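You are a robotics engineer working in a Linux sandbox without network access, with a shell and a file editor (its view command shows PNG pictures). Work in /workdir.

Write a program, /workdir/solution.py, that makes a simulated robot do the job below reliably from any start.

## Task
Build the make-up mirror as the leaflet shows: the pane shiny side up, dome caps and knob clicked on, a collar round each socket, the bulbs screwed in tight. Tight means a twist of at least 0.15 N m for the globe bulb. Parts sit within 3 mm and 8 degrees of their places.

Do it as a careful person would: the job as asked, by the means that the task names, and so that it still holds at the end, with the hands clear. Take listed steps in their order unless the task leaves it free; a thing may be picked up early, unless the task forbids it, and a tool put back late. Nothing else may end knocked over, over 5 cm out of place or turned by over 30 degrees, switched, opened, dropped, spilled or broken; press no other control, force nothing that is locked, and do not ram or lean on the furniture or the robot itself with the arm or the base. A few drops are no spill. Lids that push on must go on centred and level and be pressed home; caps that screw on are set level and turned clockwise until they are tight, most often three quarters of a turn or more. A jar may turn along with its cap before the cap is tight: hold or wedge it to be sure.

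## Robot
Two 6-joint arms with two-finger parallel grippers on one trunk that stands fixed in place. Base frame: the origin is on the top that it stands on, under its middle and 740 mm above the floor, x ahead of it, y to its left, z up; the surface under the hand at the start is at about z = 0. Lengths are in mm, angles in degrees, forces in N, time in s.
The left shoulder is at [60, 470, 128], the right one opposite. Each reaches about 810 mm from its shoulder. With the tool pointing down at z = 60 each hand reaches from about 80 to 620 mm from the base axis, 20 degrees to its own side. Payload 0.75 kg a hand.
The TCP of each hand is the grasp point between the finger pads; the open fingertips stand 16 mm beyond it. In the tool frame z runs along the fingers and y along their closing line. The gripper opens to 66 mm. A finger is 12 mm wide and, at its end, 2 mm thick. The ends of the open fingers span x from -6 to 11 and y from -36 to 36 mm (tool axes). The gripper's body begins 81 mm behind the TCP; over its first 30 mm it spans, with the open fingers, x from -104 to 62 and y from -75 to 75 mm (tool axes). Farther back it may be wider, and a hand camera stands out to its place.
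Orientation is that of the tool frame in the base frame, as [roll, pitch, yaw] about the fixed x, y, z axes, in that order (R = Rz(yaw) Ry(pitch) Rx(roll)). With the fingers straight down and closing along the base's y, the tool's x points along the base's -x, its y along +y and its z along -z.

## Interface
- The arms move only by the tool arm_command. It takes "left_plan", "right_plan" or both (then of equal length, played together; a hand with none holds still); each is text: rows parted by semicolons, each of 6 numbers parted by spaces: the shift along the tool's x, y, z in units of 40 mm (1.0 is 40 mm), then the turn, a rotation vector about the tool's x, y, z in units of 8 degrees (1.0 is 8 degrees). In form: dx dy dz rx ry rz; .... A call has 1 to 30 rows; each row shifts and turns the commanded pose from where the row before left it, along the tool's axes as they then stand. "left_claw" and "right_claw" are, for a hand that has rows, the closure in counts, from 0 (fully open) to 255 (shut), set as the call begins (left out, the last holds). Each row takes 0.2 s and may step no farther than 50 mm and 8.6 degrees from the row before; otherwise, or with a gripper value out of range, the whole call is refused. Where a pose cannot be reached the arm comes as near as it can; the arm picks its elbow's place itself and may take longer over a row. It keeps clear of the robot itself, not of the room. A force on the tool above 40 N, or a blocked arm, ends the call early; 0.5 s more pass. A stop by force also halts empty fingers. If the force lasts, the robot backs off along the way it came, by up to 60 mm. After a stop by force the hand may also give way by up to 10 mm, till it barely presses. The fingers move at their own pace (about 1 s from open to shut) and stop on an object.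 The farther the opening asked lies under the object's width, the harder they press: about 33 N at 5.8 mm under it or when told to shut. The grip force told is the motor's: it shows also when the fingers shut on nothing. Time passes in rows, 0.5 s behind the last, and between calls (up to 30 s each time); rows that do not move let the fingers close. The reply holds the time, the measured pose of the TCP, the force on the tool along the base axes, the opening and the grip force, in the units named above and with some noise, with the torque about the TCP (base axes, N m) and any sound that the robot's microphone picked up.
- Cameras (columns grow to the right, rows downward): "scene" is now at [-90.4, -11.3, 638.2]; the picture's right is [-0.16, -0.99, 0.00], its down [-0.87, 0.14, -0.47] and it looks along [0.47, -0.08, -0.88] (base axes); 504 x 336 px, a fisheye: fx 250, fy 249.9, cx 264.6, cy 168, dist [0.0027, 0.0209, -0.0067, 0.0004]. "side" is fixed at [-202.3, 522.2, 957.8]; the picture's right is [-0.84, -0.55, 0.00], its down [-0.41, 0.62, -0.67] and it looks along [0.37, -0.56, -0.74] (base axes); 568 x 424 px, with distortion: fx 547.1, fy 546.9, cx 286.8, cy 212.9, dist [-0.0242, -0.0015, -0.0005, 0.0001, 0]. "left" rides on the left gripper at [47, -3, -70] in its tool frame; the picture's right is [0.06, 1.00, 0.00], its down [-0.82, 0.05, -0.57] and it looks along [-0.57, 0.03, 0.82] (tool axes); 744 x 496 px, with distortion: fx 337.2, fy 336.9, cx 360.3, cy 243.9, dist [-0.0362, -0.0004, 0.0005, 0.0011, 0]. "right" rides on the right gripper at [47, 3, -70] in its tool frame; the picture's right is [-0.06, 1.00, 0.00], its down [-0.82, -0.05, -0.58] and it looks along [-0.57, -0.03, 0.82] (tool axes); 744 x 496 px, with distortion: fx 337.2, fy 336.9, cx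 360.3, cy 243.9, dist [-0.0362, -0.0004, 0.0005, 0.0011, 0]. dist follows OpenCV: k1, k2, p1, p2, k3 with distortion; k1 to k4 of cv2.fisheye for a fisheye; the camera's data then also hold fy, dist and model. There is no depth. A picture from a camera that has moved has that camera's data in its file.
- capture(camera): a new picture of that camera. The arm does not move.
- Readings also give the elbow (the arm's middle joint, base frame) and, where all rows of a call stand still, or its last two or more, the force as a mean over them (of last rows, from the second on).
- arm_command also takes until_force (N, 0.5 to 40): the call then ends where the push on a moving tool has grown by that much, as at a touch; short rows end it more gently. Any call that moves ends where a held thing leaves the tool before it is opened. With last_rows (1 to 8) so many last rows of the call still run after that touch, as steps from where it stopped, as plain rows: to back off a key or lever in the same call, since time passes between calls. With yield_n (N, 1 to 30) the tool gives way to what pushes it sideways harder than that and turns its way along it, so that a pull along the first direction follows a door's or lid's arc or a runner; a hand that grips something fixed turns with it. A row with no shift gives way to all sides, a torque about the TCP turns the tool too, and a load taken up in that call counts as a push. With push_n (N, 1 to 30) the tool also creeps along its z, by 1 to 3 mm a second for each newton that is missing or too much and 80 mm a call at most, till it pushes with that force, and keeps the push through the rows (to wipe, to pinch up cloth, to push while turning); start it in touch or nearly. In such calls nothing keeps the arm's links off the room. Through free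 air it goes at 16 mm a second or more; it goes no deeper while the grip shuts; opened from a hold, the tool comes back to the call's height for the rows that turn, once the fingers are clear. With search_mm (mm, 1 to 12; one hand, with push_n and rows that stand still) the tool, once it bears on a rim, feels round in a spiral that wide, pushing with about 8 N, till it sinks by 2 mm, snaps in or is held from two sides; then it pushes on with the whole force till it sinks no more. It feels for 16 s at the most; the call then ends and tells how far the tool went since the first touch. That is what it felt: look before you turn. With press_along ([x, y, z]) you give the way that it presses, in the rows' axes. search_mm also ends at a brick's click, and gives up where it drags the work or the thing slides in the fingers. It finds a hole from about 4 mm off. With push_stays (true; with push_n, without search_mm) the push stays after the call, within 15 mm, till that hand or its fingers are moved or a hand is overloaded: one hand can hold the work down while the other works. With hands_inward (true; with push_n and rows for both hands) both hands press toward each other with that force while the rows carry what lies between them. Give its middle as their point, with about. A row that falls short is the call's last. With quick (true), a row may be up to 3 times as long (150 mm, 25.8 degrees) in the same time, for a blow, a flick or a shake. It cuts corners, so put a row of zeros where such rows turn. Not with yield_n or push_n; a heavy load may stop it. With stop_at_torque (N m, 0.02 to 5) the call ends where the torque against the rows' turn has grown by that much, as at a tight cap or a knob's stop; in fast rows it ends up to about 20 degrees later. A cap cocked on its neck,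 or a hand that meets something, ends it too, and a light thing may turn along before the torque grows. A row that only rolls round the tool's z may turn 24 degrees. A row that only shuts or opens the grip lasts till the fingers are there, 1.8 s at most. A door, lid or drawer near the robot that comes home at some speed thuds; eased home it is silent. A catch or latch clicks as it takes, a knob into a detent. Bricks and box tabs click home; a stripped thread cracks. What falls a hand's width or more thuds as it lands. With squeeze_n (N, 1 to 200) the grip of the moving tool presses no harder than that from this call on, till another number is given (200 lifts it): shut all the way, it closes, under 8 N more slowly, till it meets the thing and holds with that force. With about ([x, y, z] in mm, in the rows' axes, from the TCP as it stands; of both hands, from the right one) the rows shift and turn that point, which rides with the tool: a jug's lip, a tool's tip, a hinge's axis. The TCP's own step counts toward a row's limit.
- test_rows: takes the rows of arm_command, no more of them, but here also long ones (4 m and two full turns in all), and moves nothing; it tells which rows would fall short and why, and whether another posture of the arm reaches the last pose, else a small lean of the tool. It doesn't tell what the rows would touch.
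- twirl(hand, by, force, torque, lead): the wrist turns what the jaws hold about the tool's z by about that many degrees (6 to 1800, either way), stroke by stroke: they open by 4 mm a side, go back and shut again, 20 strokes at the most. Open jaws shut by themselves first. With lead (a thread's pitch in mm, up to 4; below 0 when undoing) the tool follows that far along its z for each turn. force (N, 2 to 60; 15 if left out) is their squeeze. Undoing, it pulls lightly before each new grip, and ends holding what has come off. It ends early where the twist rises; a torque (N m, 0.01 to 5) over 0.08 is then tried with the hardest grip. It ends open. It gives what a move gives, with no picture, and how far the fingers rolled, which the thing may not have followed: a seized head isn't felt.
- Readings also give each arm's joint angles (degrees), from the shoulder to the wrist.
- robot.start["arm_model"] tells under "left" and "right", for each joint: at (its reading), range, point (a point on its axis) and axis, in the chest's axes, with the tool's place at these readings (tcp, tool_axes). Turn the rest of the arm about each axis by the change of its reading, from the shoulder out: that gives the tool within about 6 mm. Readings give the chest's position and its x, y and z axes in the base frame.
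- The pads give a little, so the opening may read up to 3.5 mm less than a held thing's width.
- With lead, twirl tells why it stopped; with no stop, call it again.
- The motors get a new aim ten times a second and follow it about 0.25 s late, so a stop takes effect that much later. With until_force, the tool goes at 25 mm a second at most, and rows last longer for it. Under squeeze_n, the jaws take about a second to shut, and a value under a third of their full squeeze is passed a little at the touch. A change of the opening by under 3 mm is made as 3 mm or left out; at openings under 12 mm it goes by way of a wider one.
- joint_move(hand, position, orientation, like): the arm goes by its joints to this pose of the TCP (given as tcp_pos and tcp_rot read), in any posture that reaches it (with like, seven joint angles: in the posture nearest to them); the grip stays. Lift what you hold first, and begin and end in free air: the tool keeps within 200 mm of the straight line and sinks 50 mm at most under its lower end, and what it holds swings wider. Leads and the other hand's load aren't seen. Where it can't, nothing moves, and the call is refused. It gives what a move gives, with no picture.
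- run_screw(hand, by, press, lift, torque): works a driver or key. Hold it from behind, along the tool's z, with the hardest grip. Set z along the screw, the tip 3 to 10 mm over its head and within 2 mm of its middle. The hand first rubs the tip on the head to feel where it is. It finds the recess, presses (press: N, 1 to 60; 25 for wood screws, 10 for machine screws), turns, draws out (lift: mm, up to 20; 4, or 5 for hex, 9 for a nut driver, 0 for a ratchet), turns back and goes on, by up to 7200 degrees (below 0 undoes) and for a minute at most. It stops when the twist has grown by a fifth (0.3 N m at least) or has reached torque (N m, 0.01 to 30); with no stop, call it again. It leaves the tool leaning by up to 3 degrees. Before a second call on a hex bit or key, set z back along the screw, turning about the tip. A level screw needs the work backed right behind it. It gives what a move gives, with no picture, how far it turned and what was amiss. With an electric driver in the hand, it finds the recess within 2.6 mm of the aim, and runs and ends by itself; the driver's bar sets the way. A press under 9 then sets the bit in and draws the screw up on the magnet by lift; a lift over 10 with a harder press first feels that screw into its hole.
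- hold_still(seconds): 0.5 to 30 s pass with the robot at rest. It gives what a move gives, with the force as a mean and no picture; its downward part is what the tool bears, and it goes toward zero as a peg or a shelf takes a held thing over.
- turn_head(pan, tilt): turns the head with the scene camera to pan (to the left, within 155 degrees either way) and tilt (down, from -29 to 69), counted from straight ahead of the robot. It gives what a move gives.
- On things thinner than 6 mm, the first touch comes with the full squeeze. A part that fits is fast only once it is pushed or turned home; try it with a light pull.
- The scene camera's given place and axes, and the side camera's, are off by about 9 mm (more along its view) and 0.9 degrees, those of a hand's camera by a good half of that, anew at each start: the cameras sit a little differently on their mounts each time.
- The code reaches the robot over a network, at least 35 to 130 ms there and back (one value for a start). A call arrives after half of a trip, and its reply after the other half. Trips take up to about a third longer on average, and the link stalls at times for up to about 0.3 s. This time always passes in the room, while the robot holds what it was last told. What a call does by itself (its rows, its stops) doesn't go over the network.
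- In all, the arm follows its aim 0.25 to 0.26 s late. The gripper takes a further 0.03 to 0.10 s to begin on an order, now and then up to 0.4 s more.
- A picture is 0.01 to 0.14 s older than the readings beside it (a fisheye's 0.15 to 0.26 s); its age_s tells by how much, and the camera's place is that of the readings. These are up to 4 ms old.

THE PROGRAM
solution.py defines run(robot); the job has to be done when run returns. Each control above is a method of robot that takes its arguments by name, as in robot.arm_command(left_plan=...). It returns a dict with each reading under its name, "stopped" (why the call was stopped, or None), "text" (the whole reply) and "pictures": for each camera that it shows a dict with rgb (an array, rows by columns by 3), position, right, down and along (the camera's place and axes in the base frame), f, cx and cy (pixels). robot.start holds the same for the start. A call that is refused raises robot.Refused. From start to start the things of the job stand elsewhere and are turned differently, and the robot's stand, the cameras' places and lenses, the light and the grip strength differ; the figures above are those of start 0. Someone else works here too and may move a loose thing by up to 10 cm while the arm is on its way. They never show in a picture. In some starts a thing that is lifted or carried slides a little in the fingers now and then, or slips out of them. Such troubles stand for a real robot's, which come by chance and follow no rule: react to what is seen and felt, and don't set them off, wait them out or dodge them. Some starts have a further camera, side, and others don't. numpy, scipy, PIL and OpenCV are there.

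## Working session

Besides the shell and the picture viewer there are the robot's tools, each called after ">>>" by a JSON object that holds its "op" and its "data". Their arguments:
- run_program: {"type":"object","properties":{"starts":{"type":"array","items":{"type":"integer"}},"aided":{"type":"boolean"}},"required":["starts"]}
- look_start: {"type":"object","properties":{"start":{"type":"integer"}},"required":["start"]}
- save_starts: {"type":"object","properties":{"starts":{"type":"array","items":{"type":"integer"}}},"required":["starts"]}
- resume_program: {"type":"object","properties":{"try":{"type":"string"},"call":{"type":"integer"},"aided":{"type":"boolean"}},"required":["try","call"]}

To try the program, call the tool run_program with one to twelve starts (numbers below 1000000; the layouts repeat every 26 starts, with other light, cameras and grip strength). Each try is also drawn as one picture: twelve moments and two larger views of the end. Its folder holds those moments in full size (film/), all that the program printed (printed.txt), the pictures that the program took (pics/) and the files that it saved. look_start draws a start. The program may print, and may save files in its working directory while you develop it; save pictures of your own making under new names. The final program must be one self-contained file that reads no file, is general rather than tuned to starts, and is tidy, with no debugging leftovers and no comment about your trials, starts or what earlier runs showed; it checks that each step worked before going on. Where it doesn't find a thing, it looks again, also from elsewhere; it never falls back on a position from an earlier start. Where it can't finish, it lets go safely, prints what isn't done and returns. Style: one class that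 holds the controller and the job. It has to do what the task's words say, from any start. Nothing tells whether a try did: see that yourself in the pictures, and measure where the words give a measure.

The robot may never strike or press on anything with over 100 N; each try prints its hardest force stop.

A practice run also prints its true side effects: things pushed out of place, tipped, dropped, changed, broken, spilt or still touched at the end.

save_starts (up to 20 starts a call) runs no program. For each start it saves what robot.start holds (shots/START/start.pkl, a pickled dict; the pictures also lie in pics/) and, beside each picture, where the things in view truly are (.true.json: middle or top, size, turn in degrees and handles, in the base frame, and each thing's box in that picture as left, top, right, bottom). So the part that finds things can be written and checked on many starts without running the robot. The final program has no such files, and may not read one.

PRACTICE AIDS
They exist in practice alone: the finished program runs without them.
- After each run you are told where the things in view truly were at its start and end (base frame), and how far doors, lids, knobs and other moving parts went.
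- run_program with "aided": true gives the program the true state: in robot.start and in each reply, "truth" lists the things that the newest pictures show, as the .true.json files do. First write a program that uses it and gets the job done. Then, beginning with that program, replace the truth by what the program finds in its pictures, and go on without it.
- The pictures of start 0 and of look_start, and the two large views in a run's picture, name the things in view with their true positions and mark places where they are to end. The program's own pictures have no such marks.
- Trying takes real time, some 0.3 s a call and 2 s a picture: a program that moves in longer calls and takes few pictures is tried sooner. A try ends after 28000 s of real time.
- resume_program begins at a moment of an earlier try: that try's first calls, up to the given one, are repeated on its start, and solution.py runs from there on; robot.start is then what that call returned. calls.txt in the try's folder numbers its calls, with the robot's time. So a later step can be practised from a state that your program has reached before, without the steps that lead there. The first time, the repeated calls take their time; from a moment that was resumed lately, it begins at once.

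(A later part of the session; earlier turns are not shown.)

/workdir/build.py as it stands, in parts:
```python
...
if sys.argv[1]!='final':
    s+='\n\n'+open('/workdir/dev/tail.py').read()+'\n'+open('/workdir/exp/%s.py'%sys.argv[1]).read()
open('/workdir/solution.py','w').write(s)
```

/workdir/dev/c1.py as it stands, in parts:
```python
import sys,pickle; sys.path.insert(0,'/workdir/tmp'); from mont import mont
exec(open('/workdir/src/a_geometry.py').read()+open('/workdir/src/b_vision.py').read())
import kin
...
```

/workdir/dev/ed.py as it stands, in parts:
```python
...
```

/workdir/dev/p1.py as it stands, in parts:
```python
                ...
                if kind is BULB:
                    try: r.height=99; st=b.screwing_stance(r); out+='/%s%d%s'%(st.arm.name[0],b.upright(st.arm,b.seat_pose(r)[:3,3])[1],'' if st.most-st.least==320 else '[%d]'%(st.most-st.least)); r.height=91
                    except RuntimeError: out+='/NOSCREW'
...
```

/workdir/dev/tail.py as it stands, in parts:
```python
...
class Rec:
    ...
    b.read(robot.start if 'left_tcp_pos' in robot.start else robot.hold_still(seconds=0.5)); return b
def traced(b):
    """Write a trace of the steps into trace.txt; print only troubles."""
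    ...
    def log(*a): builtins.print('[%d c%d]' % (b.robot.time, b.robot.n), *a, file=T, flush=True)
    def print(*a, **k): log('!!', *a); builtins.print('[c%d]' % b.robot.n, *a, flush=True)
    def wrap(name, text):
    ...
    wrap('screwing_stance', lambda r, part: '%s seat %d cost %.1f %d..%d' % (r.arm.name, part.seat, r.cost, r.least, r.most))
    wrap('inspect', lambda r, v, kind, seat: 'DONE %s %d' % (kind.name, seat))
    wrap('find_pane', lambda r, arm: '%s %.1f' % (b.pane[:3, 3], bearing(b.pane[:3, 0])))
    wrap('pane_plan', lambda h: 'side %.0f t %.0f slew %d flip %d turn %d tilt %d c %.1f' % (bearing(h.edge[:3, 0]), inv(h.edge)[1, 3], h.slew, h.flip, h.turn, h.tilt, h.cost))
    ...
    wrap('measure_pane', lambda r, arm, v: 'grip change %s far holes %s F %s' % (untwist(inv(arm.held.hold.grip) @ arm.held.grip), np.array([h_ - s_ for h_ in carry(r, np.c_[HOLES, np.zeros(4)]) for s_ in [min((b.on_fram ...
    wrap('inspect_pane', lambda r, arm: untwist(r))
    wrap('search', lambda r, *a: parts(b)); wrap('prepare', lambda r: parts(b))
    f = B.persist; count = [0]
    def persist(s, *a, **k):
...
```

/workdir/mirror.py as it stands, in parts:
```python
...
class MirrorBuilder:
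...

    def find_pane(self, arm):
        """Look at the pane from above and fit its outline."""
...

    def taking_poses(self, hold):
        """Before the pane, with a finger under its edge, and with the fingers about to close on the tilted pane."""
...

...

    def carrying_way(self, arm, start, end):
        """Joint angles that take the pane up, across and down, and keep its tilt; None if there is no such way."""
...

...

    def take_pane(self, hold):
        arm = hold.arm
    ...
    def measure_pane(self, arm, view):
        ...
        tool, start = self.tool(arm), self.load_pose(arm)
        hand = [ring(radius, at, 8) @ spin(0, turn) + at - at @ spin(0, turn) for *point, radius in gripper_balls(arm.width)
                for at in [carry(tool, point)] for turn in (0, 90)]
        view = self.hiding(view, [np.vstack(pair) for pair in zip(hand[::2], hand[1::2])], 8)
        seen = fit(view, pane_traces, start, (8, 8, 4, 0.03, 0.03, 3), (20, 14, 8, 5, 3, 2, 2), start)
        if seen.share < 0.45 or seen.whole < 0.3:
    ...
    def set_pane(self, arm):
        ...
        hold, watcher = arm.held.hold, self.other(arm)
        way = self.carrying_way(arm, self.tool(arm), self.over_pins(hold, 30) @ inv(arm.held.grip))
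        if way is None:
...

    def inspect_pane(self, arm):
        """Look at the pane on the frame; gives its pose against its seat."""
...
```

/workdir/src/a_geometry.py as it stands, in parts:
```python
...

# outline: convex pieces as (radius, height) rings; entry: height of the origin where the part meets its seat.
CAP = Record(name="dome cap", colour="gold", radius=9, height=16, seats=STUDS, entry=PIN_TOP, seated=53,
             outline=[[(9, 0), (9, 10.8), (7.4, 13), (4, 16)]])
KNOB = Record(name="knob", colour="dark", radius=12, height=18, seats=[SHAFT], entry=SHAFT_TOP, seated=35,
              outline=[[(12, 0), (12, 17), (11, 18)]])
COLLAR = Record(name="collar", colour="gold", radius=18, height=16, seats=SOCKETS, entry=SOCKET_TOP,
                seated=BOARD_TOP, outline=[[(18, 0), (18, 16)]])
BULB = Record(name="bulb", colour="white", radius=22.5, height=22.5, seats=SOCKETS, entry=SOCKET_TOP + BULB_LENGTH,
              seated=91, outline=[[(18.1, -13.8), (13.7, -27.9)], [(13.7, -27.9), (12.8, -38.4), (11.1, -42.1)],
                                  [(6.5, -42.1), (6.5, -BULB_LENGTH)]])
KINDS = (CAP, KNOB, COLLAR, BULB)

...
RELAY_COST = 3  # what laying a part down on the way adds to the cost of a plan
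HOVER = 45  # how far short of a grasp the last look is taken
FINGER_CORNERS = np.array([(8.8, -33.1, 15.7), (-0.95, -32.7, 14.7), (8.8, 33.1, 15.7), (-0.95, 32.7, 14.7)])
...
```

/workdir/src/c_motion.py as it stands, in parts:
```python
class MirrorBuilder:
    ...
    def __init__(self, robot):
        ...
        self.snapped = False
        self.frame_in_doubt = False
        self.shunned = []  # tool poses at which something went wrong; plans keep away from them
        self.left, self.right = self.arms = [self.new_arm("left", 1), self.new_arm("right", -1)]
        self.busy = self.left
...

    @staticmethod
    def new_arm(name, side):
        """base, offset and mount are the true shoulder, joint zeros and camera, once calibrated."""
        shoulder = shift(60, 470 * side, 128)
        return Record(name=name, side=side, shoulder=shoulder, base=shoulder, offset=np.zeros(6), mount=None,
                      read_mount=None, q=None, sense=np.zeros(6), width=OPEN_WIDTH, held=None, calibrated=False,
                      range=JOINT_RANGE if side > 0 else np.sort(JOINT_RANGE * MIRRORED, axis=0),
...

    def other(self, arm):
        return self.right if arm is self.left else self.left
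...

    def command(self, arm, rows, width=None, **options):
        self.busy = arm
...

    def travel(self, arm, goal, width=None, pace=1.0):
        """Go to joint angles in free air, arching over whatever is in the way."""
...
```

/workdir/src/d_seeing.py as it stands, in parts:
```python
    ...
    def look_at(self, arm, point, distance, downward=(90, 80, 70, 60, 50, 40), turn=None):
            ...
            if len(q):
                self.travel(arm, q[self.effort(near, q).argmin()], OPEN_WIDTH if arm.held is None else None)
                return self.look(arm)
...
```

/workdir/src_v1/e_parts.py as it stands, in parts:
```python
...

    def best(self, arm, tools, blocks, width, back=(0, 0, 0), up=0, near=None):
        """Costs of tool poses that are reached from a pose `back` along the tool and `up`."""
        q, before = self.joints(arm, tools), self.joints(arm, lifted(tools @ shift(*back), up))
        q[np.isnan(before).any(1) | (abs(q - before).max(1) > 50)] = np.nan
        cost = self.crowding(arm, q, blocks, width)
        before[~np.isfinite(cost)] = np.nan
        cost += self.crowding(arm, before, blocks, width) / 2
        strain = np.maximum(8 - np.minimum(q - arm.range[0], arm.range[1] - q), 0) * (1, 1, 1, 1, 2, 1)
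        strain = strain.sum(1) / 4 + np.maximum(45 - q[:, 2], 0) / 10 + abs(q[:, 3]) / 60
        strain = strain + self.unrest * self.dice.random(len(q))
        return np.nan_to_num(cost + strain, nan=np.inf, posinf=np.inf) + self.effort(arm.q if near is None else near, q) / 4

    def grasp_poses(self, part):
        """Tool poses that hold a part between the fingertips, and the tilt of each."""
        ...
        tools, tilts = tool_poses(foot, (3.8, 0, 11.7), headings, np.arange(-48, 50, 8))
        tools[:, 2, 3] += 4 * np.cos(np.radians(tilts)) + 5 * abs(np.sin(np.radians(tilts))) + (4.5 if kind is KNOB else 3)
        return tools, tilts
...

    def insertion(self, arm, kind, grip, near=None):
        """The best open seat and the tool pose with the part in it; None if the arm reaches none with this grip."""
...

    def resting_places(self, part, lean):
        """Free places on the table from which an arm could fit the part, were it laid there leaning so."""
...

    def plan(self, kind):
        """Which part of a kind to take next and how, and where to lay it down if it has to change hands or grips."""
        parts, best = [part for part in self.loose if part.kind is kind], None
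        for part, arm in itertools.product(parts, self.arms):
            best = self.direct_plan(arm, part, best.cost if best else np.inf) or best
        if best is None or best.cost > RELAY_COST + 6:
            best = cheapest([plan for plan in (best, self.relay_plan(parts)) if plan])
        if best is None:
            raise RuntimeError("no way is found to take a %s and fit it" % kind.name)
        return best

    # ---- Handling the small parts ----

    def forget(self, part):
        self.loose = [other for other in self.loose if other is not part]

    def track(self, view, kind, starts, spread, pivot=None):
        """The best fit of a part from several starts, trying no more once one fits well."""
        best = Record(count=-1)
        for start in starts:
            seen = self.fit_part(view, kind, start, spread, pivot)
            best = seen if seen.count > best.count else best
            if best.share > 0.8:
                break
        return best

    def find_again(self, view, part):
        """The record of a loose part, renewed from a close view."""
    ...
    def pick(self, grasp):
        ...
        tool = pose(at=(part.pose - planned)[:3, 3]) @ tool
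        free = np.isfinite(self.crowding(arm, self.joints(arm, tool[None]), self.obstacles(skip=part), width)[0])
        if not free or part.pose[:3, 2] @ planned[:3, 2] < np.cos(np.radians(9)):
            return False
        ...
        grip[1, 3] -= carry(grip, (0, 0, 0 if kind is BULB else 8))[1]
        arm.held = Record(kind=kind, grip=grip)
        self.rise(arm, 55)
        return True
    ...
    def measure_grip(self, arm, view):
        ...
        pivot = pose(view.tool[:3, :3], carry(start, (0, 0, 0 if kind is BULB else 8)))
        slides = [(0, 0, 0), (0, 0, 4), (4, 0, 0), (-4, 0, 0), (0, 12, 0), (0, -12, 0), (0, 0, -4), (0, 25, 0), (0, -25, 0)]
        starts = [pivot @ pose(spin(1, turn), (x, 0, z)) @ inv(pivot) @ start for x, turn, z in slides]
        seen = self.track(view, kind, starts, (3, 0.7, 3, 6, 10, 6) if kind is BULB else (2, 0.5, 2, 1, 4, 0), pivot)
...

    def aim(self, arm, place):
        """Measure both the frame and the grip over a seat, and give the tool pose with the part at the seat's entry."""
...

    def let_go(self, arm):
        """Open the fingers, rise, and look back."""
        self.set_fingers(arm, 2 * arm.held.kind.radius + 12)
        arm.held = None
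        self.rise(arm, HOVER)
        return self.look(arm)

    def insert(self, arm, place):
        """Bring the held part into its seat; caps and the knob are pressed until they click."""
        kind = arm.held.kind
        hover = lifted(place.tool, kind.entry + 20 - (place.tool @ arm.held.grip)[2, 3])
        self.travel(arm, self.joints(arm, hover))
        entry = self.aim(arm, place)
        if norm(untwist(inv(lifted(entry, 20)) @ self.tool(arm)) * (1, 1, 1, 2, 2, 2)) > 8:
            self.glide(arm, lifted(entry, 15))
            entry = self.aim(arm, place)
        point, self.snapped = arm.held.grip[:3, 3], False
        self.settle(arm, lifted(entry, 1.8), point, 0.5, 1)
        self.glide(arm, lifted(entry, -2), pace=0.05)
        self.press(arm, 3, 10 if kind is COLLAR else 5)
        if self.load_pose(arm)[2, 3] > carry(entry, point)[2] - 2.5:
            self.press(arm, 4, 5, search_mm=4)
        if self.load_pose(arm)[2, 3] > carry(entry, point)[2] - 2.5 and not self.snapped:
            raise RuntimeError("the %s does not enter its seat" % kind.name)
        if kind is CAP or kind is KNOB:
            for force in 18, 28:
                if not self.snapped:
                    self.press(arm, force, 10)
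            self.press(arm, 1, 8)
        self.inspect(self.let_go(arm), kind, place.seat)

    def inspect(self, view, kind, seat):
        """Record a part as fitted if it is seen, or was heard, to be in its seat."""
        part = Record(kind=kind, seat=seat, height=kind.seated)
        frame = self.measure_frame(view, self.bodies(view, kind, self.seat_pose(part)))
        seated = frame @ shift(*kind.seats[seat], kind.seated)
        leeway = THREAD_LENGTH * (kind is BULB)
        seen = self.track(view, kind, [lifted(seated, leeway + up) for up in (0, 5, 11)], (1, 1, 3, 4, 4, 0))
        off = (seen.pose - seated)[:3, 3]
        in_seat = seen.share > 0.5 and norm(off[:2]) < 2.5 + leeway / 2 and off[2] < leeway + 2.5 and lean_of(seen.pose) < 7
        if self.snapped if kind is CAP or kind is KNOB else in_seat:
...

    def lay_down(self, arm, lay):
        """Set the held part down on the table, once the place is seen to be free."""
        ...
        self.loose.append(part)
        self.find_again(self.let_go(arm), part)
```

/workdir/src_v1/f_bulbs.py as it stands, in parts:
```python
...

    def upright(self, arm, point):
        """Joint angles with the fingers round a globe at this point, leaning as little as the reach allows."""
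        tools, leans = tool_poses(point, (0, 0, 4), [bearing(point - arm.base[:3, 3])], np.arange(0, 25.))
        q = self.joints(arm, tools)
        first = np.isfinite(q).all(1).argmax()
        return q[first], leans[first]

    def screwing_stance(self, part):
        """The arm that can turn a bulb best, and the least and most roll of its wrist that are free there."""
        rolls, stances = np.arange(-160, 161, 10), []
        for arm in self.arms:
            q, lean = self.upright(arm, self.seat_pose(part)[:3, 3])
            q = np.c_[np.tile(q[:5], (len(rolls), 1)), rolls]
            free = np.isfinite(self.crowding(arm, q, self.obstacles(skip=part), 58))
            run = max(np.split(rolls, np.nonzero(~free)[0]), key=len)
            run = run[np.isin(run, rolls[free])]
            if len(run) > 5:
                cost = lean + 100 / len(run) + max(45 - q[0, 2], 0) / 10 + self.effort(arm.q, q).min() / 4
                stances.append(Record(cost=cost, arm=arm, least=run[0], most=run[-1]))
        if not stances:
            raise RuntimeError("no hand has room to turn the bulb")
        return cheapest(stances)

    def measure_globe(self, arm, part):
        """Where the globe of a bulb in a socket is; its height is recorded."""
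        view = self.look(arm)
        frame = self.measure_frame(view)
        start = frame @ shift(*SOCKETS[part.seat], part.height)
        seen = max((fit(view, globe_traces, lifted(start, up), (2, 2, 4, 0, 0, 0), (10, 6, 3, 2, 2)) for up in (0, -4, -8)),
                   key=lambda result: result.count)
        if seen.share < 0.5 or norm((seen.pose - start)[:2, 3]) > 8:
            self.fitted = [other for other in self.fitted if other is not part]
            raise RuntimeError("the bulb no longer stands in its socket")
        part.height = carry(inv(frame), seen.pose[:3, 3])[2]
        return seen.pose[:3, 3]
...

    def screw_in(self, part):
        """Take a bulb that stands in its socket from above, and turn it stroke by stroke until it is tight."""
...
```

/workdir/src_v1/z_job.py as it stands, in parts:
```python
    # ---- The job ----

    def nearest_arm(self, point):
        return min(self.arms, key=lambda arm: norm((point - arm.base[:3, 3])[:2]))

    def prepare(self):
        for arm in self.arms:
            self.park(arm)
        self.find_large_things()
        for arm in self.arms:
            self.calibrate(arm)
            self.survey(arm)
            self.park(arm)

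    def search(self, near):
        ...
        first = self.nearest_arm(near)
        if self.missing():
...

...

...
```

```bash
cd /workdir; for r in 016_start0 016_start17 016_start24 016_start6; do python - $r <<'E'
import sys,re
kind=None; out={}
for l in open(f'runs/{sys.argv[1]}/trace.txt'):
    m=re.match(r'\[\d+ c(\d+)\] (\S+) (.*)',l)
    if not m: continue
    c,n,t=m.groups()
    if n=='plan': kind=t.split()[0]; out.setdefault(kind,[]).append('|')
    if n=='press' and kind:
        z=re.search(r'\[\s*(\S+)\s+(\S+)\s+([-\d.]+)\s*\]',t); f=t.split()[0]
        if f not in('1','1.5'): out[kind].append('%s%s:%.0f%s'%(f,'s' if 'search' in t else '',float(z.group(3)),'*' if 'snap' in t else ''))
for k,v in out.items(): print(sys.argv[1],k,re.sub(r'(\| )+','| ',' '.join(v))[:420])
E
done; python tmp/truth.py 2>/dev/null | head -0; cd /workdir; python - <<'E'
import sys; sys.path.insert(0,'tmp')
from truth import truth
print([(s,t['tilt']) for s in range(26) for t in truth(s) if t['name']=='mirror pane'])
print(set(t['name'] for s in range(26) for t in truth(s)))
E
```

```text
016_start0 dome | 3:62 4s:54* | 3:62 4s:54 18:51* | 3:62 4s:54 18:52* | 3:62 4s:54 18:53*
016_start0 knob | 3:46 4s:36 18:35*
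016_start0 collar | 3:50 4s:32 | 3:50 4s:32 | 3:50 4s:50 3:49 4s:49 3:50 4s:32 | 3:49 4s:32 | 3:50 4s:32 | 3:50 4s:48 3:51 4s:48 3:48 4s:48 3:51 4s:49 3:51 4s:49 3:50 4s:48 3:49 4s:48 3:49 4s:48
016_start0 bulb | 3:106 4s:100 | 3:105 4s:100 | 3:107 4s:101 |
016_start17 dome | 3:62 4s:53* | 3:61 4s:52* | 3:61 4s:54 18:53 28:53 | 3:62 4s:53* | 3:53 18:50*
016_start17 knob | 3:36 18:34*
016_start17 collar | 3:49 4s:44 | 3:47 | 3:48 4s:31 | 3:49 4s:39 | 3:49 4s:48 3:49 4s:49 3:49 4s:49 3:49 4s:49 3:49 4s:49 3:49 4s:48 3:49 4s:49 3:49 4s:49 3:49 4s:49 3:49 4s:48 3:49 4s:48 3:48 4s:48 3:49 4s:49 3:49 4s:48 3:48 4s:48
016_start17 bulb | 3:105 4s:104 |
016_start24 dome | 3:55 18:52* | 3:55 18:53* | 3:55 18:52* | 3:62 4s:55 18:53*
016_start24 knob | 3:46 4s:36 18:34*
016_start24 collar | 3:50 4s:31 | 3:31 | 3:39 | 3:51 4s:49 3:49 4s:49 3:49 4s:48 3:49 4s:49 3:49 4s:48 3:49 4s:49 3:49 4s:49 3:49 4s:48 3:49 4s:49 3:49 4s:49 3:49 4s:48 3:49 4s:49 3:50 4s:49 3:50 4s:49 3:48 4s:48 3:49 4s:49 3:49 4s:49 3:49 4s:48 3:49 4s:49 3:49 4s:49 3:49 4s:49 3:49 4s:48 3:49 4s:49 3:49 4s:48 3:49 4s:48 3:49 4s:48 3:49 4s:48 3:49 4s:49 3:50 4s:50 3:49 4s:49 3:47
016_start24 bulb | 3:102 | 3:106 4s:100 | 3:104
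016_start6 dome | 3:55 18:53* | 3:62 4s:53* | 3:55 18:53* | 3:62 4s:54*
016_start6 knob | 3:40 18:34*
016_start6 collar | 3:33 | 3:49 4s:35 | 3:31 | 3:50 4s:32 | 3:40 | 3:49 4s:32
016_start6 bulb | 3:102 | 3:105 | 3:100 | 3:104 | 3:107 4s:100
[(0, 0), (1, 0), (2, 0), (3, 0), (4, 0), (5, 0), (6, 0), (7, 0), (8, 0), (9, 0), (10, 0), (11, 0), (12, 0), (13, 0), (14, 0), (15, 0), (16, 0), (17, 0), (18, 0), (19, 0), (20, 0), (21, 0), (22, 0), (23, 0), (24, 0), (25, 0)]
{'mirror pane', 'globe bulb', 'socket collar', 'dimmer knob', 'mirror frame', 'dome cap'}
```

```bash
cd /workdir/dev; cat > e1.py <<'E'
from ed import *
edit('a_geometry.py',
'''# outline: convex pieces as (radius, height) rings; entry: height of the origin where the part meets its seat.
CAP = Record(name="dome cap", colour="gold", radius=9, height=16, seats=STUDS, entry=PIN_TOP, seated=53,
             outline=[[(9, 0), (9, 10.8), (7.4, 13), (4, 16)]])
KNOB = Record(name="knob", colour="dark", radius=12, height=18, seats=[SHAFT], entry=SHAFT_TOP, seated=35,
              outline=[[(12, 0), (12, 17), (11, 18)]])
COLLAR = Record(name="collar", colour="gold", radius=18, height=16, seats=SOCKETS, entry=SOCKET_TOP,
                seated=BOARD_TOP, outline=[[(18, 0), (18, 16)]])
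BULB = Record(name="bulb", colour="white", radius=22.5, height=22.5, seats=SOCKETS, entry=SOCKET_TOP + BULB_LENGTH,
              seated=91, outline=[[(18.1, -13.8), (13.7, -27.9)], [(13.7, -27.9), (12.8, -38.4), (11.1, -42.1)],
                                  [(6.5, -42.1), (6.5, -BULB_LENGTH)]])
''','''# Heights of the origin: entry, where the part meets its seat; engaged, where it cannot fall off; seated, at the end.
# outline: convex pieces as (radius, height) rings.
CAP = Record(name="dome cap", colour="gold", radius=9, height=16, seats=STUDS, entry=PIN_TOP, engaged=58, seated=53,
             outline=[[(9, 0), (9, 10.8), (7.4, 13), (4, 16)]])
KNOB = Record(name="knob", colour="dark", radius=12, height=18, seats=[SHAFT], entry=SHAFT_TOP, engaged=43, seated=35,
              outline=[[(12, 0), (12, 17), (11, 18)]])
COLLAR = Record(name="collar", colour="gold", radius=18, height=16, seats=SOCKETS, entry=SOCKET_TOP, engaged=39,
                seated=BOARD_TOP, outline=[[(18, 0), (18, 16)]])
BULB = Record(name="bulb", colour="white", radius=22.5, height=22.5, seats=SOCKETS, entry=SOCKET_TOP + BULB_LENGTH,
              engaged=103.5, seated=91,
              outline=[[(18.1, -13.8), (13.7, -27.9)], [(13.7, -27.9), (12.8, -38.4), (11.1, -42.1)],
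                       [(6.5, -42.1), (6.5, -BULB_LENGTH)]])
''',
'''HOVER = 45 ''','''GLOBE_GRIP = np.array([0, 0, 4])  # the point of the tool that lies at a globe's middle while it is turned
HOVER = 45 ''')

edit('c_motion.py',
'''    def command(self, arm, rows''','''    @staticmethod
    def leeway(arm, q):
        """How far each joint is from the end of its range."""
        return np.minimum(q - arm.range[0], arm.range[1] - q)

    def command(self, arm, rows''',
'''    def travel(self, arm, goal''','''    def unease(self, tools):
        """A cost for tool poses like those at which something went wrong before."""
        cost = np.zeros(len(tools))
        for shunned in self.shunned:
            apart = untwist(inv(shunned) @ tools)
            cost += 4 * ((norm(apart[:, :3], axis=1) < 70) & (norm(apart[:, 3:], axis=1) < 22))
        return cost

    def travel(self, arm, goal''',
'''        self.frame_in_doubt = False
''','''        self.frame_in_doubt = False
        self.searches = 0
''',
'''    def other(self, arm):''','''    def holder(self):
        return next((arm for arm in self.arms if arm.held), None)

    def nearest_arm(self, point):
        return min(self.arms, key=lambda arm: norm((point - arm.base[:3, 3])[:2]))

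    def other(self, arm):''')
edit('d_seeing.py',
'''                self.travel(arm, q[self.effort(near, q).argmin()], OPEN_WIDTH if arm.held is None else None)''',
'''                cost = self.effort(near, q) + self.unease(self.tool(arm, q))
                self.travel(arm, q[cost.argmin()], OPEN_WIDTH if arm.held is None else None)''')

between('e_parts.py','    def best(self','    def grasp_poses','''    def best(self, arm, tools, blocks, width, back=(0, 0, 0), up=0, near=None):
        """Costs of tool poses that are reached from a pose `back` along the tool and `up`."""
        q, before = self.joints(arm, tools), self.joints(arm, lifted(tools @ shift(*back), up))
        leeway = self.leeway(arm, q)
        q[~(np.minimum(leeway, self.leeway(arm, before)) > 1).all(1) | (abs(q - before).max(1) > 50)] = np.nan
        cost = self.crowding(arm, q, blocks, width)
        before[~np.isfinite(cost)] = np.nan
        cost += self.crowding(arm, before, blocks, width) / 2 + self.unease(tools)
        strain = np.maximum(8 - leeway, 0) @ (1, 1, 1, 1, 2, 1) / 4 + np.maximum(45 - q[:, 2], 0) / 10 + abs(q[:, 3]) / 60
        return np.nan_to_num(cost + strain, nan=np.inf, posinf=np.inf) + self.effort(arm.q if near is None else near, q) / 4

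''')
edit('e_parts.py','(4.5 if kind is KNOB else 3)','(3 if kind is COLLAR else 4.5)')
between('e_parts.py','    def insertion(self','    def resting_places','''    def insertion(self, arm, part, grip, near=None):
        """The best open seat and the tool pose with the part in it; None if the arm reaches none with this grip."""
        if grip[2, 2] > -0.45:
            return None
        kind, blocks, places = part.kind, self.obstacles(skip=part), []
        strays = [obstacle for other in self.loose if other is not part for obstacle in part_blocks(other.kind, other.pose)]
        for seat in self.open_seats(kind):
            point = self.on_frame(kind.seats[seat], kind.seated + THREAD_LENGTH * (kind is BULB))
            if not strays or distance_to(strays, point[None])[0] > kind.radius + 1:
                tools = placements(grip, point, 0)
                cost = self.best(arm, tools, blocks, 2 * kind.radius + 10, up=kind.entry - kind.seated + 20, near=near)
                places.append(Record(cost=cost.min(), tool=tools[cost.argmin()], seat=seat))
        return cheapest(places)

    def direct_plan(self, arm, part, limit=np.inf):
        """The best grasp from which the same arm can fit the part; None if there is none under the limit."""
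        best = None
        for grasp in self.grasps(arm, part, True)[:8]:
            if grasp.cost < limit:
                place = self.insertion(arm, part, grasp.grip, self.joints(arm, grasp.tool))
                if place and grasp.cost + place.cost < limit:
                    limit = grasp.cost + place.cost
                    best = Record(cost=limit, grasp=grasp, lay=None)
        return best

''')
between('e_parts.py','    def plan(self, kind)','    def track(self','''    def plan(self, kind):
        """Which part of a kind to take next and how, and where to lay it down if it has to change hands or grips.

        Parts on or beside the frame come first, since what is fitted later would be in the way of taking them.
        """
        parts = [part for part in self.loose if part.kind is kind]
        if not parts:
            raise RuntimeError("a %s is not to be found" % kind.name)
        away = distance_to([block(self.frame, FRAME_HALF, 200)], np.array([part.pose[:3, 3] for part in parts]))
        for reach in 0, 90 if kind is BULB else 0, np.inf:
            group, best = [part for part, distance in zip(parts, away) if distance < reach], None
            for part, arm in itertools.product(group, self.arms):
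                best = self.direct_plan(arm, part, best.cost if best else np.inf) or best
            if best is None or best.cost > RELAY_COST + 6:
                best = cheapest([plan for plan in (best, self.relay_plan(group)) if plan])
            if best and (best.cost < 16 or reach == np.inf):
                return best
        raise RuntimeError("no way is found to take a %s and fit it" % kind.name)

    # ---- Handling the small parts ----

''')
between('e_parts.py','    def track(self','    def find_again','''    def track(self, view, kind, starts, spread, pivot=None):
        """The best fit of a part from several starts, trying no more once one fits well."""
        tries = []
        for start in starts:
            tries.append(self.fit_part(view, kind, start, spread, pivot))
            if tries[-1].share > 0.8:
                break
        return best_fit(tries)

''')
edit('e_parts.py',
'''        free = np.isfinite(self.crowding(arm, self.joints(arm, tool[None]), self.obstacles(skip=part), width)[0])
        if not free or''','''        crowding = self.crowding(arm, self.joints(arm, tool[None]), self.obstacles(skip=part), width, margin=0)[0]
        if crowding == np.inf or''',
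'''        arm.held = Record(kind=kind, grip=grip)
''','''        arm.held = Record(kind=kind, grip=grip, tries=0)
''',
'''        slides = [(0, 0, 0), (0, 0, 4), (4, 0, 0), (-4, 0, 0), (0, 12, 0), (0, -12, 0), (0, 0, -4), (0, 25, 0), (0, -25, 0)]
''','''        slides = [(0, 0, 0), (0, 0, 4), (4, 0, 0), (-4, 0, 0), (0, 12, 0), (0, -12, 0), (0, 0, -4), (0, 0, 8)]
        slides += [(0, turn, 0) for turn in (25, -25, 40, -40, 60, -60)]
''')
between('e_parts.py','    @staticmethod\n    def bodies(','    def aim(self','')
between('e_parts.py','    def let_go(self','    def lay_down','''    def let_go(self, arm):
        self.set_fingers(arm, 2 * arm.held.kind.radius + 12)
        arm.held = None
        self.rise(arm, HOVER)

    def click(self, arm):
        """Press down until a snap is heard, and take the load off again."""
        for force in 18, 28:
            if not self.snapped:
                self.press(arm, force, 10)
        self.press(arm, 1, 8)

    def insert(self, arm, place):
        """Feel the held part into its seat and let go of it; caps and the knob are pressed until they click."""
        kind = arm.held.kind
        hover = lifted(place.tool, kind.entry + 20 - (place.tool @ arm.held.grip)[2, 3])
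        self.travel(arm, self.joints(arm, hover))
        entry = self.aim(arm, place)
        if norm(untwist(inv(lifted(entry, 20)) @ self.tool(arm)) * (1, 1, 1, 2, 2, 2)) > 8:
            self.glide(arm, lifted(entry, 15))
            entry = self.aim(arm, place)

        def height():
            return kind.entry + (self.load_pose(arm) - entry @ arm.held.grip)[2, 3]

        self.snapped = False
        self.settle(arm, lifted(entry, 1.8), arm.held.grip[:3, 3], 0.5, 1)
        self.glide(arm, lifted(entry, -2), pace=0.05)
        self.press(arm, 3, 8)
        if height() > kind.entry - 2.5:
            self.press(arm, 4, 5, search_mm=4)
        if kind.engaged < height() < kind.entry - 2.5:
            self.press(arm, 4, 12)
        if height() > kind.engaged and not self.snapped:
            raise RuntimeError("the %s does not enter its seat" % kind.name)
        clicks = kind is CAP or kind is KNOB
        if clicks:
            self.click(arm)
        part = Record(kind=kind, seat=place.seat, height=kind.seated + THREAD_LENGTH * (kind is BULB),
                      done=clicks and self.snapped, tries=0)
        self.fitted.append(part)
        self.let_go(arm)
        if kind is not BULB and not part.done:
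            self.inspect(arm, self.look(arm), part)

    def inspect(self, arm, view, part):
        """See how a part lies that was left at its seat. It is done, or gets pressed home, or counts as loose again."""
        kind = part.kind
        frame = self.measure_frame(view, self.bodies(view, kind, self.seat_pose(part)))
        home = frame @ shift(*kind.seats[part.seat], kind.seated)
        seen = best_fit([fit(view, lambda v, M: body_traces(v, M, kind), lifted(home, up), (0.5, 0.5, 2, 1, 1, 0), (6, 4, 3, 2))
                         for up in (0, 3, 6)])
        off = carry(inv(home), seen.pose[:3, 3]) if seen.share > 0.6 and seen.count > 15 else np.full(3, np.inf)
        if norm(off[:2]) < 2.5 and lean_of(seen.pose) < 6:
            if off[2] < (2.5 if kind is COLLAR else 0.8) and (kind is COLLAR or part.tries):
                part.done = True
                return
            if kind is not COLLAR and off[2] < kind.engaged - kind.seated + 1 and part.tries < 2:
                return self.push_home(arm, part, carry(home, (0, 0, off[2] + kind.height)))
        leans = [pose(spin(2, yaw) @ spin(1, lean)) for lean in (15, 30) for yaw in range(0, 360, 45)]
        starts = [lifted(home, up) @ shift(0, 0, 8) @ M @ shift(0, 0, -8) for M in [np.eye(4)] + leans
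                  for up in np.linspace(0, kind.entry - kind.seated, 3)]
        seen = self.track(view, kind, starts, (3, 3, 3, 6, 6, 0))
        if seen.share > 0.65 and seen.whole > 0.4:
            self.loose.append(Record(kind=kind, pose=seen.pose, doubt=500))
        elif overlap(view, home, kind, view.masks[kind.colour] - 0.3 + 0.3 * view.hidden) > 0:
            raise RuntimeError("it is not clear whether the %s is home" % kind.name)
        self.unfit(part)
        raise RuntimeError("the %s is not home in its seat" % kind.name)

    def unfit(self, part):
        self.fitted = [other for other in self.fitted if other is not part]

    def push_home(self, arm, part, top):
        """Press on the top of a cap or the knob with the shut fingertips."""
        tip = FINGER_CORNERS.mean(0)
        tools, tilts = tool_poses(top + (0, 0, 3), tip, range(0, 360, 15), range(-24, 37, 6))
        cost = self.best(arm, tools, self.obstacles(skip=part), 0, up=20) + abs(tilts) / 6
        part.tries += 1
        if cost.min() == np.inf:
            raise RuntimeError("the %s cannot be pressed from above" % part.kind.name)
        tool = tools[cost.argmin()]
        lowest = min(FINGER_CORNERS * (1, 0, 1), key=lambda corner: tool[2, :3] @ corner)
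        tool = tool @ pose(at=tip - lowest)
        self.travel(arm, self.joints(arm, lifted(tool, 20)), 0)
        self.settle(arm, tool, lowest, 0.7, 1.5)
        self.snapped = False
        self.press(arm, 3, 4)
        self.click(arm)
        part.done = self.snapped
        self.rise(arm, 30)

''')
edit('e_parts.py','''        self.find_again(self.let_go(arm), part)''','''        self.let_go(arm)
        self.find_again(self.look(arm), part)''')

between('f_bulbs.py','    def upright(self','    def measure_globe','''    def upright(self, arm, point):
        """Joint angles with the fingers round a globe at this point, leaning as little as the reach allows."""
        tools, leans = tool_poses(point, GLOBE_GRIP, range(0, 360, 15), np.arange(-20, 21))
        q = self.joints(arm, tools)
        leeway = self.leeway(arm, q)[:, :5].min(1)
        q[~(leeway > 1)] = np.nan
        return q[np.where(leeway > 1, abs(leans) - leeway / 100, np.inf).argmin()]

    def screwing_stance(self, part):
        """The arm that can turn a bulb best, and the least and most roll of its wrist for a stroke.

        A leaning hand makes short strokes, over which the slope of its closing line hardly changes.
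        """
        rolls, stances = np.arange(-160, 161, 10), []
        for arm in self.arms:
            q = np.c_[np.tile(self.upright(arm, self.seat_pose(part)[:3, 3])[:5], (len(rolls), 1)), rolls]
            free, tools = np.isfinite(self.crowding(arm, q, self.obstacles(skip=part), 58)), self.tool(arm, q)
            slope = np.degrees(tools[:, 2, 1])
            for i, j in itertools.combinations(range(len(rolls)), 2):
                if j - i > 4 and free[i:j + 1].all() and np.ptp(slope[i:j + 1]) < 4.5:
                    cost = 180 - lean_of(tools[0]) + 100 / (j - i) + max(45 - q[0, 2], 0) / 10 + self.effort(arm.q, q).min() / 4
                    stances.append(Record(cost=cost, arm=arm, least=rolls[i], most=rolls[j]))
        if not stances:
            raise RuntimeError("no hand has room to turn the bulb")
        return cheapest(stances)

''')
edit('f_bulbs.py',
'''        seen = max((fit(view, globe_traces, lifted(start, up), (2, 2, 4, 0, 0, 0), (10, 6, 3, 2, 2)) for up in (0, -4, -8)),
                   key=lambda result: result.count)
        if seen.share < 0.5 or norm((seen.pose - start)[:2, 3]) > 8:
            self.fitted = [other for other in self.fitted if other is not part]
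            raise RuntimeError("the bulb no longer stands in its socket")
''','''        seen = best_fit([fit(view, body_traces, lifted(start, up), (2, 2, 4, 0, 0, 0), (10, 6, 3, 2, 2)) for up in (0, -4, -8, 4)])
        if seen.share < 0.5 or norm((seen.pose - start)[:2, 3]) > 12:
            if sample(view.masks["white"], project(view, ring(12, start[:3, 3]))[None]).mean() < 0.5:
                self.unfit(part)
            raise RuntimeError("the bulb is not seen to stand in its socket")
''')
between('f_bulbs.py','    def screw_in(self',None,'''    def grip_globe(self, arm, squeeze):
        self.set_fingers(arm, 0, squeeze_n=squeeze)
        self.set_fingers(arm, 0)
        return self.holds(arm, BULB)

    def screw_in(self, part):
        """Take a bulb that stands in its socket from above, and turn it stroke by stroke until it is tight.

        One that has jammed before it was home is turned back first.
        """
        stance = self.screwing_stance(part)
        arm, first = stance.arm, stance.most if part.tries else stance.least

        def around(globe):
            return np.r_[self.upright(arm, globe)[:5], first]

        self.park(self.other(arm))
        self.travel(arm, around(self.seat_pose(part)[:3, 3] + (0, 0, HOVER)), OPEN_WIDTH)
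        self.settle(arm, self.tool(arm, around(self.measure_globe(arm, part) + (0, 0, 12))), GLOBE_GRIP, 2.5, 4)
        self.settle(arm, self.tool(arm, around(self.measure_globe(arm, part))), GLOBE_GRIP, 0.6, 1.5)
        if part.tries and self.grip_globe(arm, 25):
            self.roll(arm, stance.least, 12, THREAD_PITCH)
        tight, squeeze = False, 12
        for _ in range(int(1500 / (stance.most - stance.least)) + 2):
            if not self.grip_globe(arm, squeeze):
                break
            if self.roll(arm, stance.most, 12, THREAD_PITCH, stop_at_torque=0.15)["stopped"]:
                tight, squeeze = self.tighten(arm), squeeze + 8
            self.set_fingers(arm, 56)
            if tight:
                break
            self.roll(arm, stance.least, 23)
        self.rise(arm, 30, OPEN_WIDTH)
        self.measure_globe(arm, part)
        self.rise(arm, 25)
        part.done, part.tries = tight and part.height < BULB.seated + 2.5, part.tries + tight
        if not part.done:
            raise RuntimeError("the bulb is not yet screwed home")

''')

open('/workdir/src/z_job.py','w').write('''    # ---- The job ----

    def prepare(self):
        """Find the large things, calibrate both arms and look the table over."""
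        for arm in self.arms:
            self.park(arm)
        if not self.left.calibrated:
            self.find_large_things()
        for arm in self.arms:
            if not arm.calibrated:
                self.calibrate(arm)
                if self.rack is not None and arm is self.nearest_arm(self.rack[:3, 3]):
                    self.glance(arm, self.rack[:3, 3], 330)
                self.survey(arm)
                self.park(arm)

    def search(self, places, everywhere):
        """Look for missing parts at these places, and then over the whole table, each time from other sides."""
        turn = (90, -90, 0)[self.searches % 3]
        for place in places:
            arm = self.nearest_arm(place)
            if self.missing():
                self.park(self.other(arm))
                self.glance(arm, place, 330, True, turn if everywhere else None)
        for arm in self.arms if everywhere else []:
            if self.missing():
                self.park(self.other(arm))
                self.survey(arm, True, turn)
        self.searches += everywhere

    def frame_places(self):
        return [self.on_frame((x, 0), BOARD_TOP) for x in (-110, 110)]

    def unfinished(self, kind):
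        return len(kind.seats) - sum(part.kind is kind and part.done for part in self.fitted)

    def fit_next(self, kind):
        """Take one step toward fitting all parts of a kind."""
        arm, lay = self.holder(), None
        if arm is None:
            for part in self.fitted:
                if not part.done:
                    return self.finish(part)
            if not any(part.kind is kind for part in self.loose) and self.searches < 6:
                self.search(self.frame_places(), True)
            plan = self.plan(kind)
            arm, lay = plan.grasp.arm, plan.lay
            if not self.pick(plan.grasp):
                return
        arm.held.tries += 1
        place = None if lay or arm.held.tries > 3 else self.insertion(arm, arm.held, arm.held.grip)
        if place:
            self.insert(arm, place)
        else:
            self.lay_down(arm, lay or self.place_to_lay(arm))

    def finish(self, part):
        if part.kind is BULB:
            return self.screw_in(part)
        point = self.seat_pose(part)[:3, 3]
        arm = self.nearest_arm(point)
        self.park(self.other(arm))
        self.inspect(arm, self.look_at(arm, point, 190, (60, 50, 70, 40)), part)

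    def place_to_lay(self, arm):
        part = Record(kind=arm.held.kind, pose=self.load_pose(arm))
        lay = self.laying(arm, part, arm.held.grip, self.relay_places(part))
        if lay is None:
            raise RuntimeError("no place is found to lay the %s down" % part.kind.name)
        return lay

    def recover(self):
        """After a trouble: get clear, see what is still held, find the frame if it has moved, and look for what is lost."""
        arm = self.busy
        place = self.tool(arm)[:3, 3]
        if arm.held and not self.holds(arm, arm.held.kind):
            arm.held = None
        if place[2] < 200:
            self.rise(arm, 40)
        if self.frame_in_doubt:
            self.find_frame_again(self.other(self.holder()) if self.holder() else self.nearest_arm(self.frame[:3, 3]))
        if self.holder() is None and self.right.calibrated:
            self.search([place * (1, 1, 0)] + self.frame_places(), False)

    def attempt(self, step):
        """Run a step. If it goes wrong, say so and keep later plans away from where the hand was."""
        try:
            step()
            return True
        except (RuntimeError, self.robot.Refused) as trouble:
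            print(trouble)
            self.shunned.append(self.tool(self.busy))
            return False

    def persist(self, step, done, tries):
        """Repeat a step until it is done; false if that takes too many tries."""
        for _ in range(tries):
            if not done() and not self.attempt(step):
                self.attempt(self.recover)
        return done()

    def build(self):
        going = self.persist(self.prepare, lambda: self.right.calibrated, 4)
        going = going and self.persist(self.fit_pane, lambda: self.pane_fitted, 8)
        for kind in KINDS:
            going = going and self.persist(lambda: self.fit_next(kind), lambda: not self.unfinished(kind), 4 * len(kind.seats) + 10)
        arm = self.holder()
        if arm and arm.held.kind:
            self.persist(lambda: self.lay_down(arm, self.place_to_lay(arm)), lambda: arm.held is None, 3)
        for arm in self.arms:
            self.attempt(lambda: self.park(arm))
        left = ["the pane"] * (not self.pane_fitted) + ["%d %s" % (self.unfinished(kind), kind.name) for kind in KINDS
                                                        if self.unfinished(kind)]
        print("Not fitted: " + ", ".join(left) if left else "The mirror is built.")


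def run(robot):
    MirrorBuilder(robot).build()
''')
E
python e1.py && echo ok; tail -5 ../src/e_parts.py; head -3 ../src/f_bulbs.py; tail -3 ../src/d_seeing.py | cat -A | tail -3
```

```text
ok
        part = Record(kind=kind, pose=pose(target[:3, :3], np.r_[self.load_pose(arm)[:2, 3], target[2, 3]]), doubt=500)
        self.loose.append(part)
        self.let_go(arm)
        self.find_again(self.look(arm), part)

    # ---- Screwing the bulbs in ----

    def upright(self, arm, point):
        except RuntimeError as trouble:$
            print(trouble)$
$
```

```bash
cd /workdir/dev; cat > e2.py <<'E'
from ed import *
edit('e_parts.py',
'''        if norm(off[:2]) < 2.5 and lean_of(seen.pose) < 6:
            if off[2] < (2.5 if kind is COLLAR else 0.8) and (kind is COLLAR or part.tries):
                part.done = True
                return
            if kind is not COLLAR and off[2] < kind.engaged - kind.seated + 1 and part.tries < 2:
''','''        part.tries += 1
        if norm(off[:2]) < 2.5 and lean_of(seen.pose) < 6:
            if off[2] < 2.5 if kind is COLLAR else off[2] < 0.8 and part.tries > 1:
                part.done = True
                return
            if kind is not COLLAR and off[2] < kind.engaged - kind.seated + 1 and part.tries < 3:
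''',
'''        elif overlap(view, home, kind, view.masks[kind.colour] - 0.3 + 0.3 * view.hidden) > 0:''',
'''        elif part.tries < 4 and overlap(view, home, kind, (view.masks[kind.colour] - 0.3) * (view.hidden == 0)) >= 0:''',
'''        part.tries += 1
        if cost.min()''','''        if cost.min()''')
between('g_pane.py','    def find_pane(self','    def taking_poses','''    def find_pane(self):
        """Look at the pane from above and fit its outline."""
        expected = self.pane if self.pane is not None else self.rest
        if expected is None:
            self.find_large_things()
            raise RuntimeError("the pane is not to be seen")
        arm = self.nearest_arm(expected[:3, 3])
        self.park(self.other(arm))
        view = self.look_at(arm, expected[:3, 3], 340)
        self.observe(view)
        around = self.hiding(view, map(block_points, self.frame_blocks()[:1]), 1)
        rough = search_from_above(around, 1 - 2 * view.masks["green"], REST_TOP + PANE_THICKNESS, PANE_HALF,
                                  bearing(expected[:3, 0]) + np.arange(-45, 45, 5))[0]
        starts = [M @ pose(spin(2, turn)) for M in (expected, lifted(rough, REST_TOP)) for turn in (0, 90)]
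        seen = max((fit(view, pane_traces, start, (20, 20, 1, 0, 0, 5), (24, 16, 10, 6, 4, 2, 2)) for start in starts),
                   key=lambda result: result.count)
        if seen.share < 0.6 or seen.whole < 0.4:
            raise RuntimeError("the pane is not where it was")
        self.pane = self.rest = seen.pose

''')
between('g_pane.py','    def carrying_way(self','    def take_pane','''    def carrying_way(self, arm, grip, start, end):
        """Joint angles that take the pane up, across and down, clear of things; None if there is no such way."""
        blocks, inward = self.obstacles(skip="pane"), unit((arm.base - end)[:3, 3] * (1, 1, 0))
        for up, back in itertools.product((35, 20, 60), (0, 30, 60)):
            top = max(start[2, 3], end[2, 3]) + up
            above = [lifted(M, top - M[2, 3]) for M in (start, end)]
            corners = [start, above[0]] + [pose(at=back * inward) @ M for M in above if back] + [above[1], end]
            way = np.vstack([self.line(arm, a, b) for a, b in zip(corners, corners[1:])])
            if abs(np.diff(way, axis=0)).max() < 20:
                if self.gaps(arm, way[4:], blocks, PANE_THICKNESS, Record(kind=None, grip=grip)).min() > 3:
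                    return way
        return None

    def pane_holds(self, arm, slews, places):
        """Ways to hold the pane by an edge, to lift it off its rest and to lower it on the pins, with their costs."""
        blocks, holds = self.obstacles(skip="pane"), []
        for side, along, slew, flip in itertools.product(range(4), places, slews, (-1, 1)):
            half = PANE_HALF[side % 2]
            hold = Record(arm=arm, edge=pose(spin(2, 90 * side)) @ shift(-half, along, 0), half=half, span=2 * half - 19,
                          slew=slew, flip=flip, tries=0)
            hold.grip = inv(pane_hold(hold.edge, slew, flip))
            off_balance = abs(hold.grip[0, 3] - 4)
            taking = self.taking_poses(hold)
            if off_balance > 45 or np.isnan(self.joints(arm, taking)).any():
                continue
            cost = self.best(arm, taking, blocks, OPEN_WIDTH, up=30).mean() + off_balance / 12 + abs(slew) / 30
            for turn, tilt in itertools.product((0, 180), (10, 13, 16)) if np.isfinite(cost) else []:
                way = Record(**vars(hold), turn=turn, tilt=tilt)
                tool = self.over_pins(way, 7) @ inv(way.grip)
                way.cost = cost + tilt / 3 + self.best(arm, tool[None], blocks, PANE_THICKNESS, up=30)[0]
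                for width, tool in self.leaving_poses(way) if np.isfinite(way.cost) else []:
                    way.cost += self.best(arm, tool[None], blocks, width, up=15)[0] / 3
                holds += [way] * int(np.isfinite(way.cost))
        return holds

    def pane_plan(self):
        for slews, places in (range(-45, 46, 15), (0, -20, 20, -38, 38)), (range(-50, 51, 5), range(-48, 49, 8)):
            holds = [hold for arm in self.arms for hold in self.pane_holds(arm, slews, places)]
            for hold in sorted(holds, key=lambda hold: hold.cost):
                ends = self.taking_poses(hold)[-1], self.over_pins(hold, 30) @ inv(hold.grip)
                if self.carrying_way(hold.arm, hold.grip, *ends) is not None:
                    return hold
        raise RuntimeError("no way is found to take the pane to the frame")

''')
edit('g_pane.py',
'''        hand = [ring(radius, at, 8) @ spin(0, turn) + at - at @ spin(0, turn) for *point, radius in gripper_balls(arm.width)
                for at in [carry(tool, point)] for turn in (0, 90)]
        view = self.hiding(view, [np.vstack(pair) for pair in zip(hand[::2], hand[1::2])], 8)
''','''        view = self.hiding(view, [ball(radius, carry(tool, point)) for *point, radius in gripper_balls(arm.width)], 8)
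''',
'''        way = self.carrying_way(arm, self.tool(arm), self.over''','''        way = self.carrying_way(arm, arm.held.grip, self.tool(arm), self.over''',
'''        arm.held = None
        for width, tool in self.leaving_poses(hold):
            self.set_fingers(arm, width)
            self.glide(arm, tool, pace=0.2)
        self.pane = self.frame @ shift(*PANE_SEAT, STANDOFF_TOP)
''','''        arm.held, self.pane = None, self.frame @ shift(*PANE_SEAT, STANDOFF_TOP)
        for width, tool in self.leaving_poses(hold):
            self.set_fingers(arm, width)
            self.glide(arm, tool, pace=0.2)
''')
between('g_pane.py','    def inspect_pane(self',None,'''    def inspect_pane(self):
        """Look at the pane on the frame; it is fitted if all its holes are down on their studs."""
        arm = self.nearest_arm(self.pane[:3, 3])
        self.park(self.other(arm))
        view = self.look_at(arm, self.on_frame(PANE_SEAT, STANDOFF_TOP), 300, (60, 70, 50, 80, 40))
        seat = self.measure_frame(view) @ shift(*PANE_SEAT, STANDOFF_TOP)
        seen = best_fit([fit(view, pane_traces, lifted(seat, up), (4, 4, 6, 3, 3, 2), (14, 8, 5, 3, 2, 2)) for up in (0, 7, 14)])
        if seen.share < 0.55:
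            raise RuntimeError("the pane is not seen on the frame")
        holes = np.c_[HOLES, np.zeros(4)]
        if norm(carry(seen.pose, holes) - carry(seat, holes), axis=1).max() > 4:
            raise RuntimeError("the pane is not down on its standoffs")
        self.pane_fitted = True

    def fit_pane(self):
        """Take one step toward fitting the pane."""
        if self.holder():
            self.set_pane(self.holder())
        elif self.pane is not None and self.pane[2, 3] > STANDOFF_TOP - 5:
            self.inspect_pane()
        else:
            self.find_pane()
            self.take_pane(self.pane_plan())

''')
t='/workdir/dev/tail.py'
edit(t,'''    def print(*a, **k): log('!!', *a); builtins.print('[c%d]' % b.robot.n, *a, flush=True)''',
'''    told = {}
    def print(*a, **k):
        log('!!', *a); key = str(a[0])[:40]; told[key] = told.get(key, 0) + 1
        if told[key] <= 2: builtins.print('[c%d]' % b.robot.n, *[str(x)[:90] for x in a], flush=True)
        if sum(told.values()) > MAX_TROUBLES[0] or b.robot.time > MAX_TROUBLES[1]: checkpoint(b, 'abort', log); raise Abort()''',
'def traced(b):','class Abort(Exception): pass\nMAX_TROUBLES = [14, 2600]\ndef traced(b):',
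'''lambda r, v, kind, seat: 'DONE %s %d' % (kind.name, seat))''','''lambda r, arm, v, part: '%s %d done %s' % (part.kind.name, part.seat, part.done))
    wrap('insert', lambda r, arm, place: 'DONE seat %d' % place.seat); wrap('screw_in', lambda r, part: 'DONE')
    wrap('find_frame_again', lambda r, arm: '%s %.1f' % (b.frame[:3, 3], bearing(b.frame[:3, 0])))''',
"wrap('find_pane', lambda r, arm:","wrap('find_pane', lambda r:",
"wrap('inspect_pane', lambda r, arm: untwist(r))","wrap('inspect_pane', lambda r: 'DONE')",
"    f = B.persist;","    wrap('calibrate', lambda r, arm: '%s %s %s' % (arm.name, untwist(inv(arm.shoulder) @ arm.base), arm.offset))\n    f = B.persist;")
open('/workdir/exp/full.py','w').write('''def run(robot):
    b = MirrorBuilder(Rec(robot)); traced(b)
    try: b.build()
    except Abort: pass
    except Exception: traceback.print_exc()
''')
open('/workdir/exp/pane.py','w').write('''def run(robot):
    b = MirrorBuilder(Rec(robot)); log = traced(b); MAX_TROUBLES[:] = 4, 500
    try:
        b.persist(b.prepare, lambda: b.right.calibrated, 4); b.persist(b.fit_pane, lambda: b.pane_fitted, 6); checkpoint(b, 'end', log)
        print(b.pane_fitted, [k.name for k in b.missing()])
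    except Abort: pass
    except Exception: traceback.print_exc()
''')
E
python e2.py; cd ..; python build.py pane; python -m pyflakes mirror.py 2>&1 | head; cd dev; (python p1.py p 0 2 11 14 15 13 & python p1.py k 6 2; wait)
```

```text
python3.13: No module named pyflakes
0 n14 fr(326,-133|-89) pane(456,193|-88) l side0 t-20 slew-15 flip-1 turn0 tilt16 c15.0 0s 0s
2 n14 fr(281,34|-174) pane(423,287|-87) l side0 t20 slew15 flip-1 turn0 tilt16 c18.1 0s 0s
11 n14 fr(298,9|-8) pane(436,373|-99) l side0 t48 slew35 flip-1 turn180 tilt16 c19.1 2s 2s
14 n14 fr(375,165|99) pane(507,475|-82) l side0 t0 slew0 flip-1 turn180 tilt16 c14.4 0s 0s
15 n14 fr(292,30|178) pane(431,407|-67) l side0 t38 slew30 flip-1 turn0 tilt16 c18.3 1s 1s
13 n14 fr(302,98|83) pane(336,396|-90) l side0 t0 slew0 flip-1 turn180 tilt16 c14.2 0s 0sTraceback (most recent call last):
  File "/workdir/dev/p1.py", line 44, in <module>
    pl=b.insertion(a,kind,g.grip); r=Record(kind=kind,seat=pl.seat,height=kind.seated); out+=' %s%.0f:%.0f'%(a.name[0],tilt(pl.tool),p.cost); b.fitted.append(r)
  File "/workdir/mirror.py", line 1317, in insertion
    kind, blocks, places = part.kind, self.obstacles(skip=part), []
                           ^^^^^^^^^
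AttributeError: 'types.SimpleNamespace' object has no attribute 'kind'
```

```bash
cd /workdir/dev; sed -i 's/b.insertion(a,kind,g.grip)/b.insertion(a,g.part,g.grip)/; s/b.upright(st.arm,b.seat_pose(r)\[:3,3\])\[1\]/tilt(b.tool(st.arm,b.upright(st.arm,b.seat_pose(r)[:3,3])))/; s/r=Record(kind=kind,seat=pl.seat,height=kind.seated)/r=Record(kind=kind,seat=pl.seat,height=kind.seated,done=True,tries=0)/' p1.py; (python p1.py k 6 & python p1.py k 2; wait); cd ..
```

```text
2 n14 fr(281,34|-174) | l0:1 l0:1 l16:3 l24:3 | l0:1 | r0:2 r16:3 r16:4 r16:4 r24:6 r32:7 | r36:2/r1 r38:2/r0 r38:3/l0 1s
6 n14 fr(345,50|-90) | l0:1 l0:1 l0:2 l16:3 | l0:1 | r0:1 r0:2 r0:2 r32:6 r40:8 r>(150,120) l8:3 | r47:3/l0 r39:5/r0 r>(130,0) l41:8/l0 2s
```

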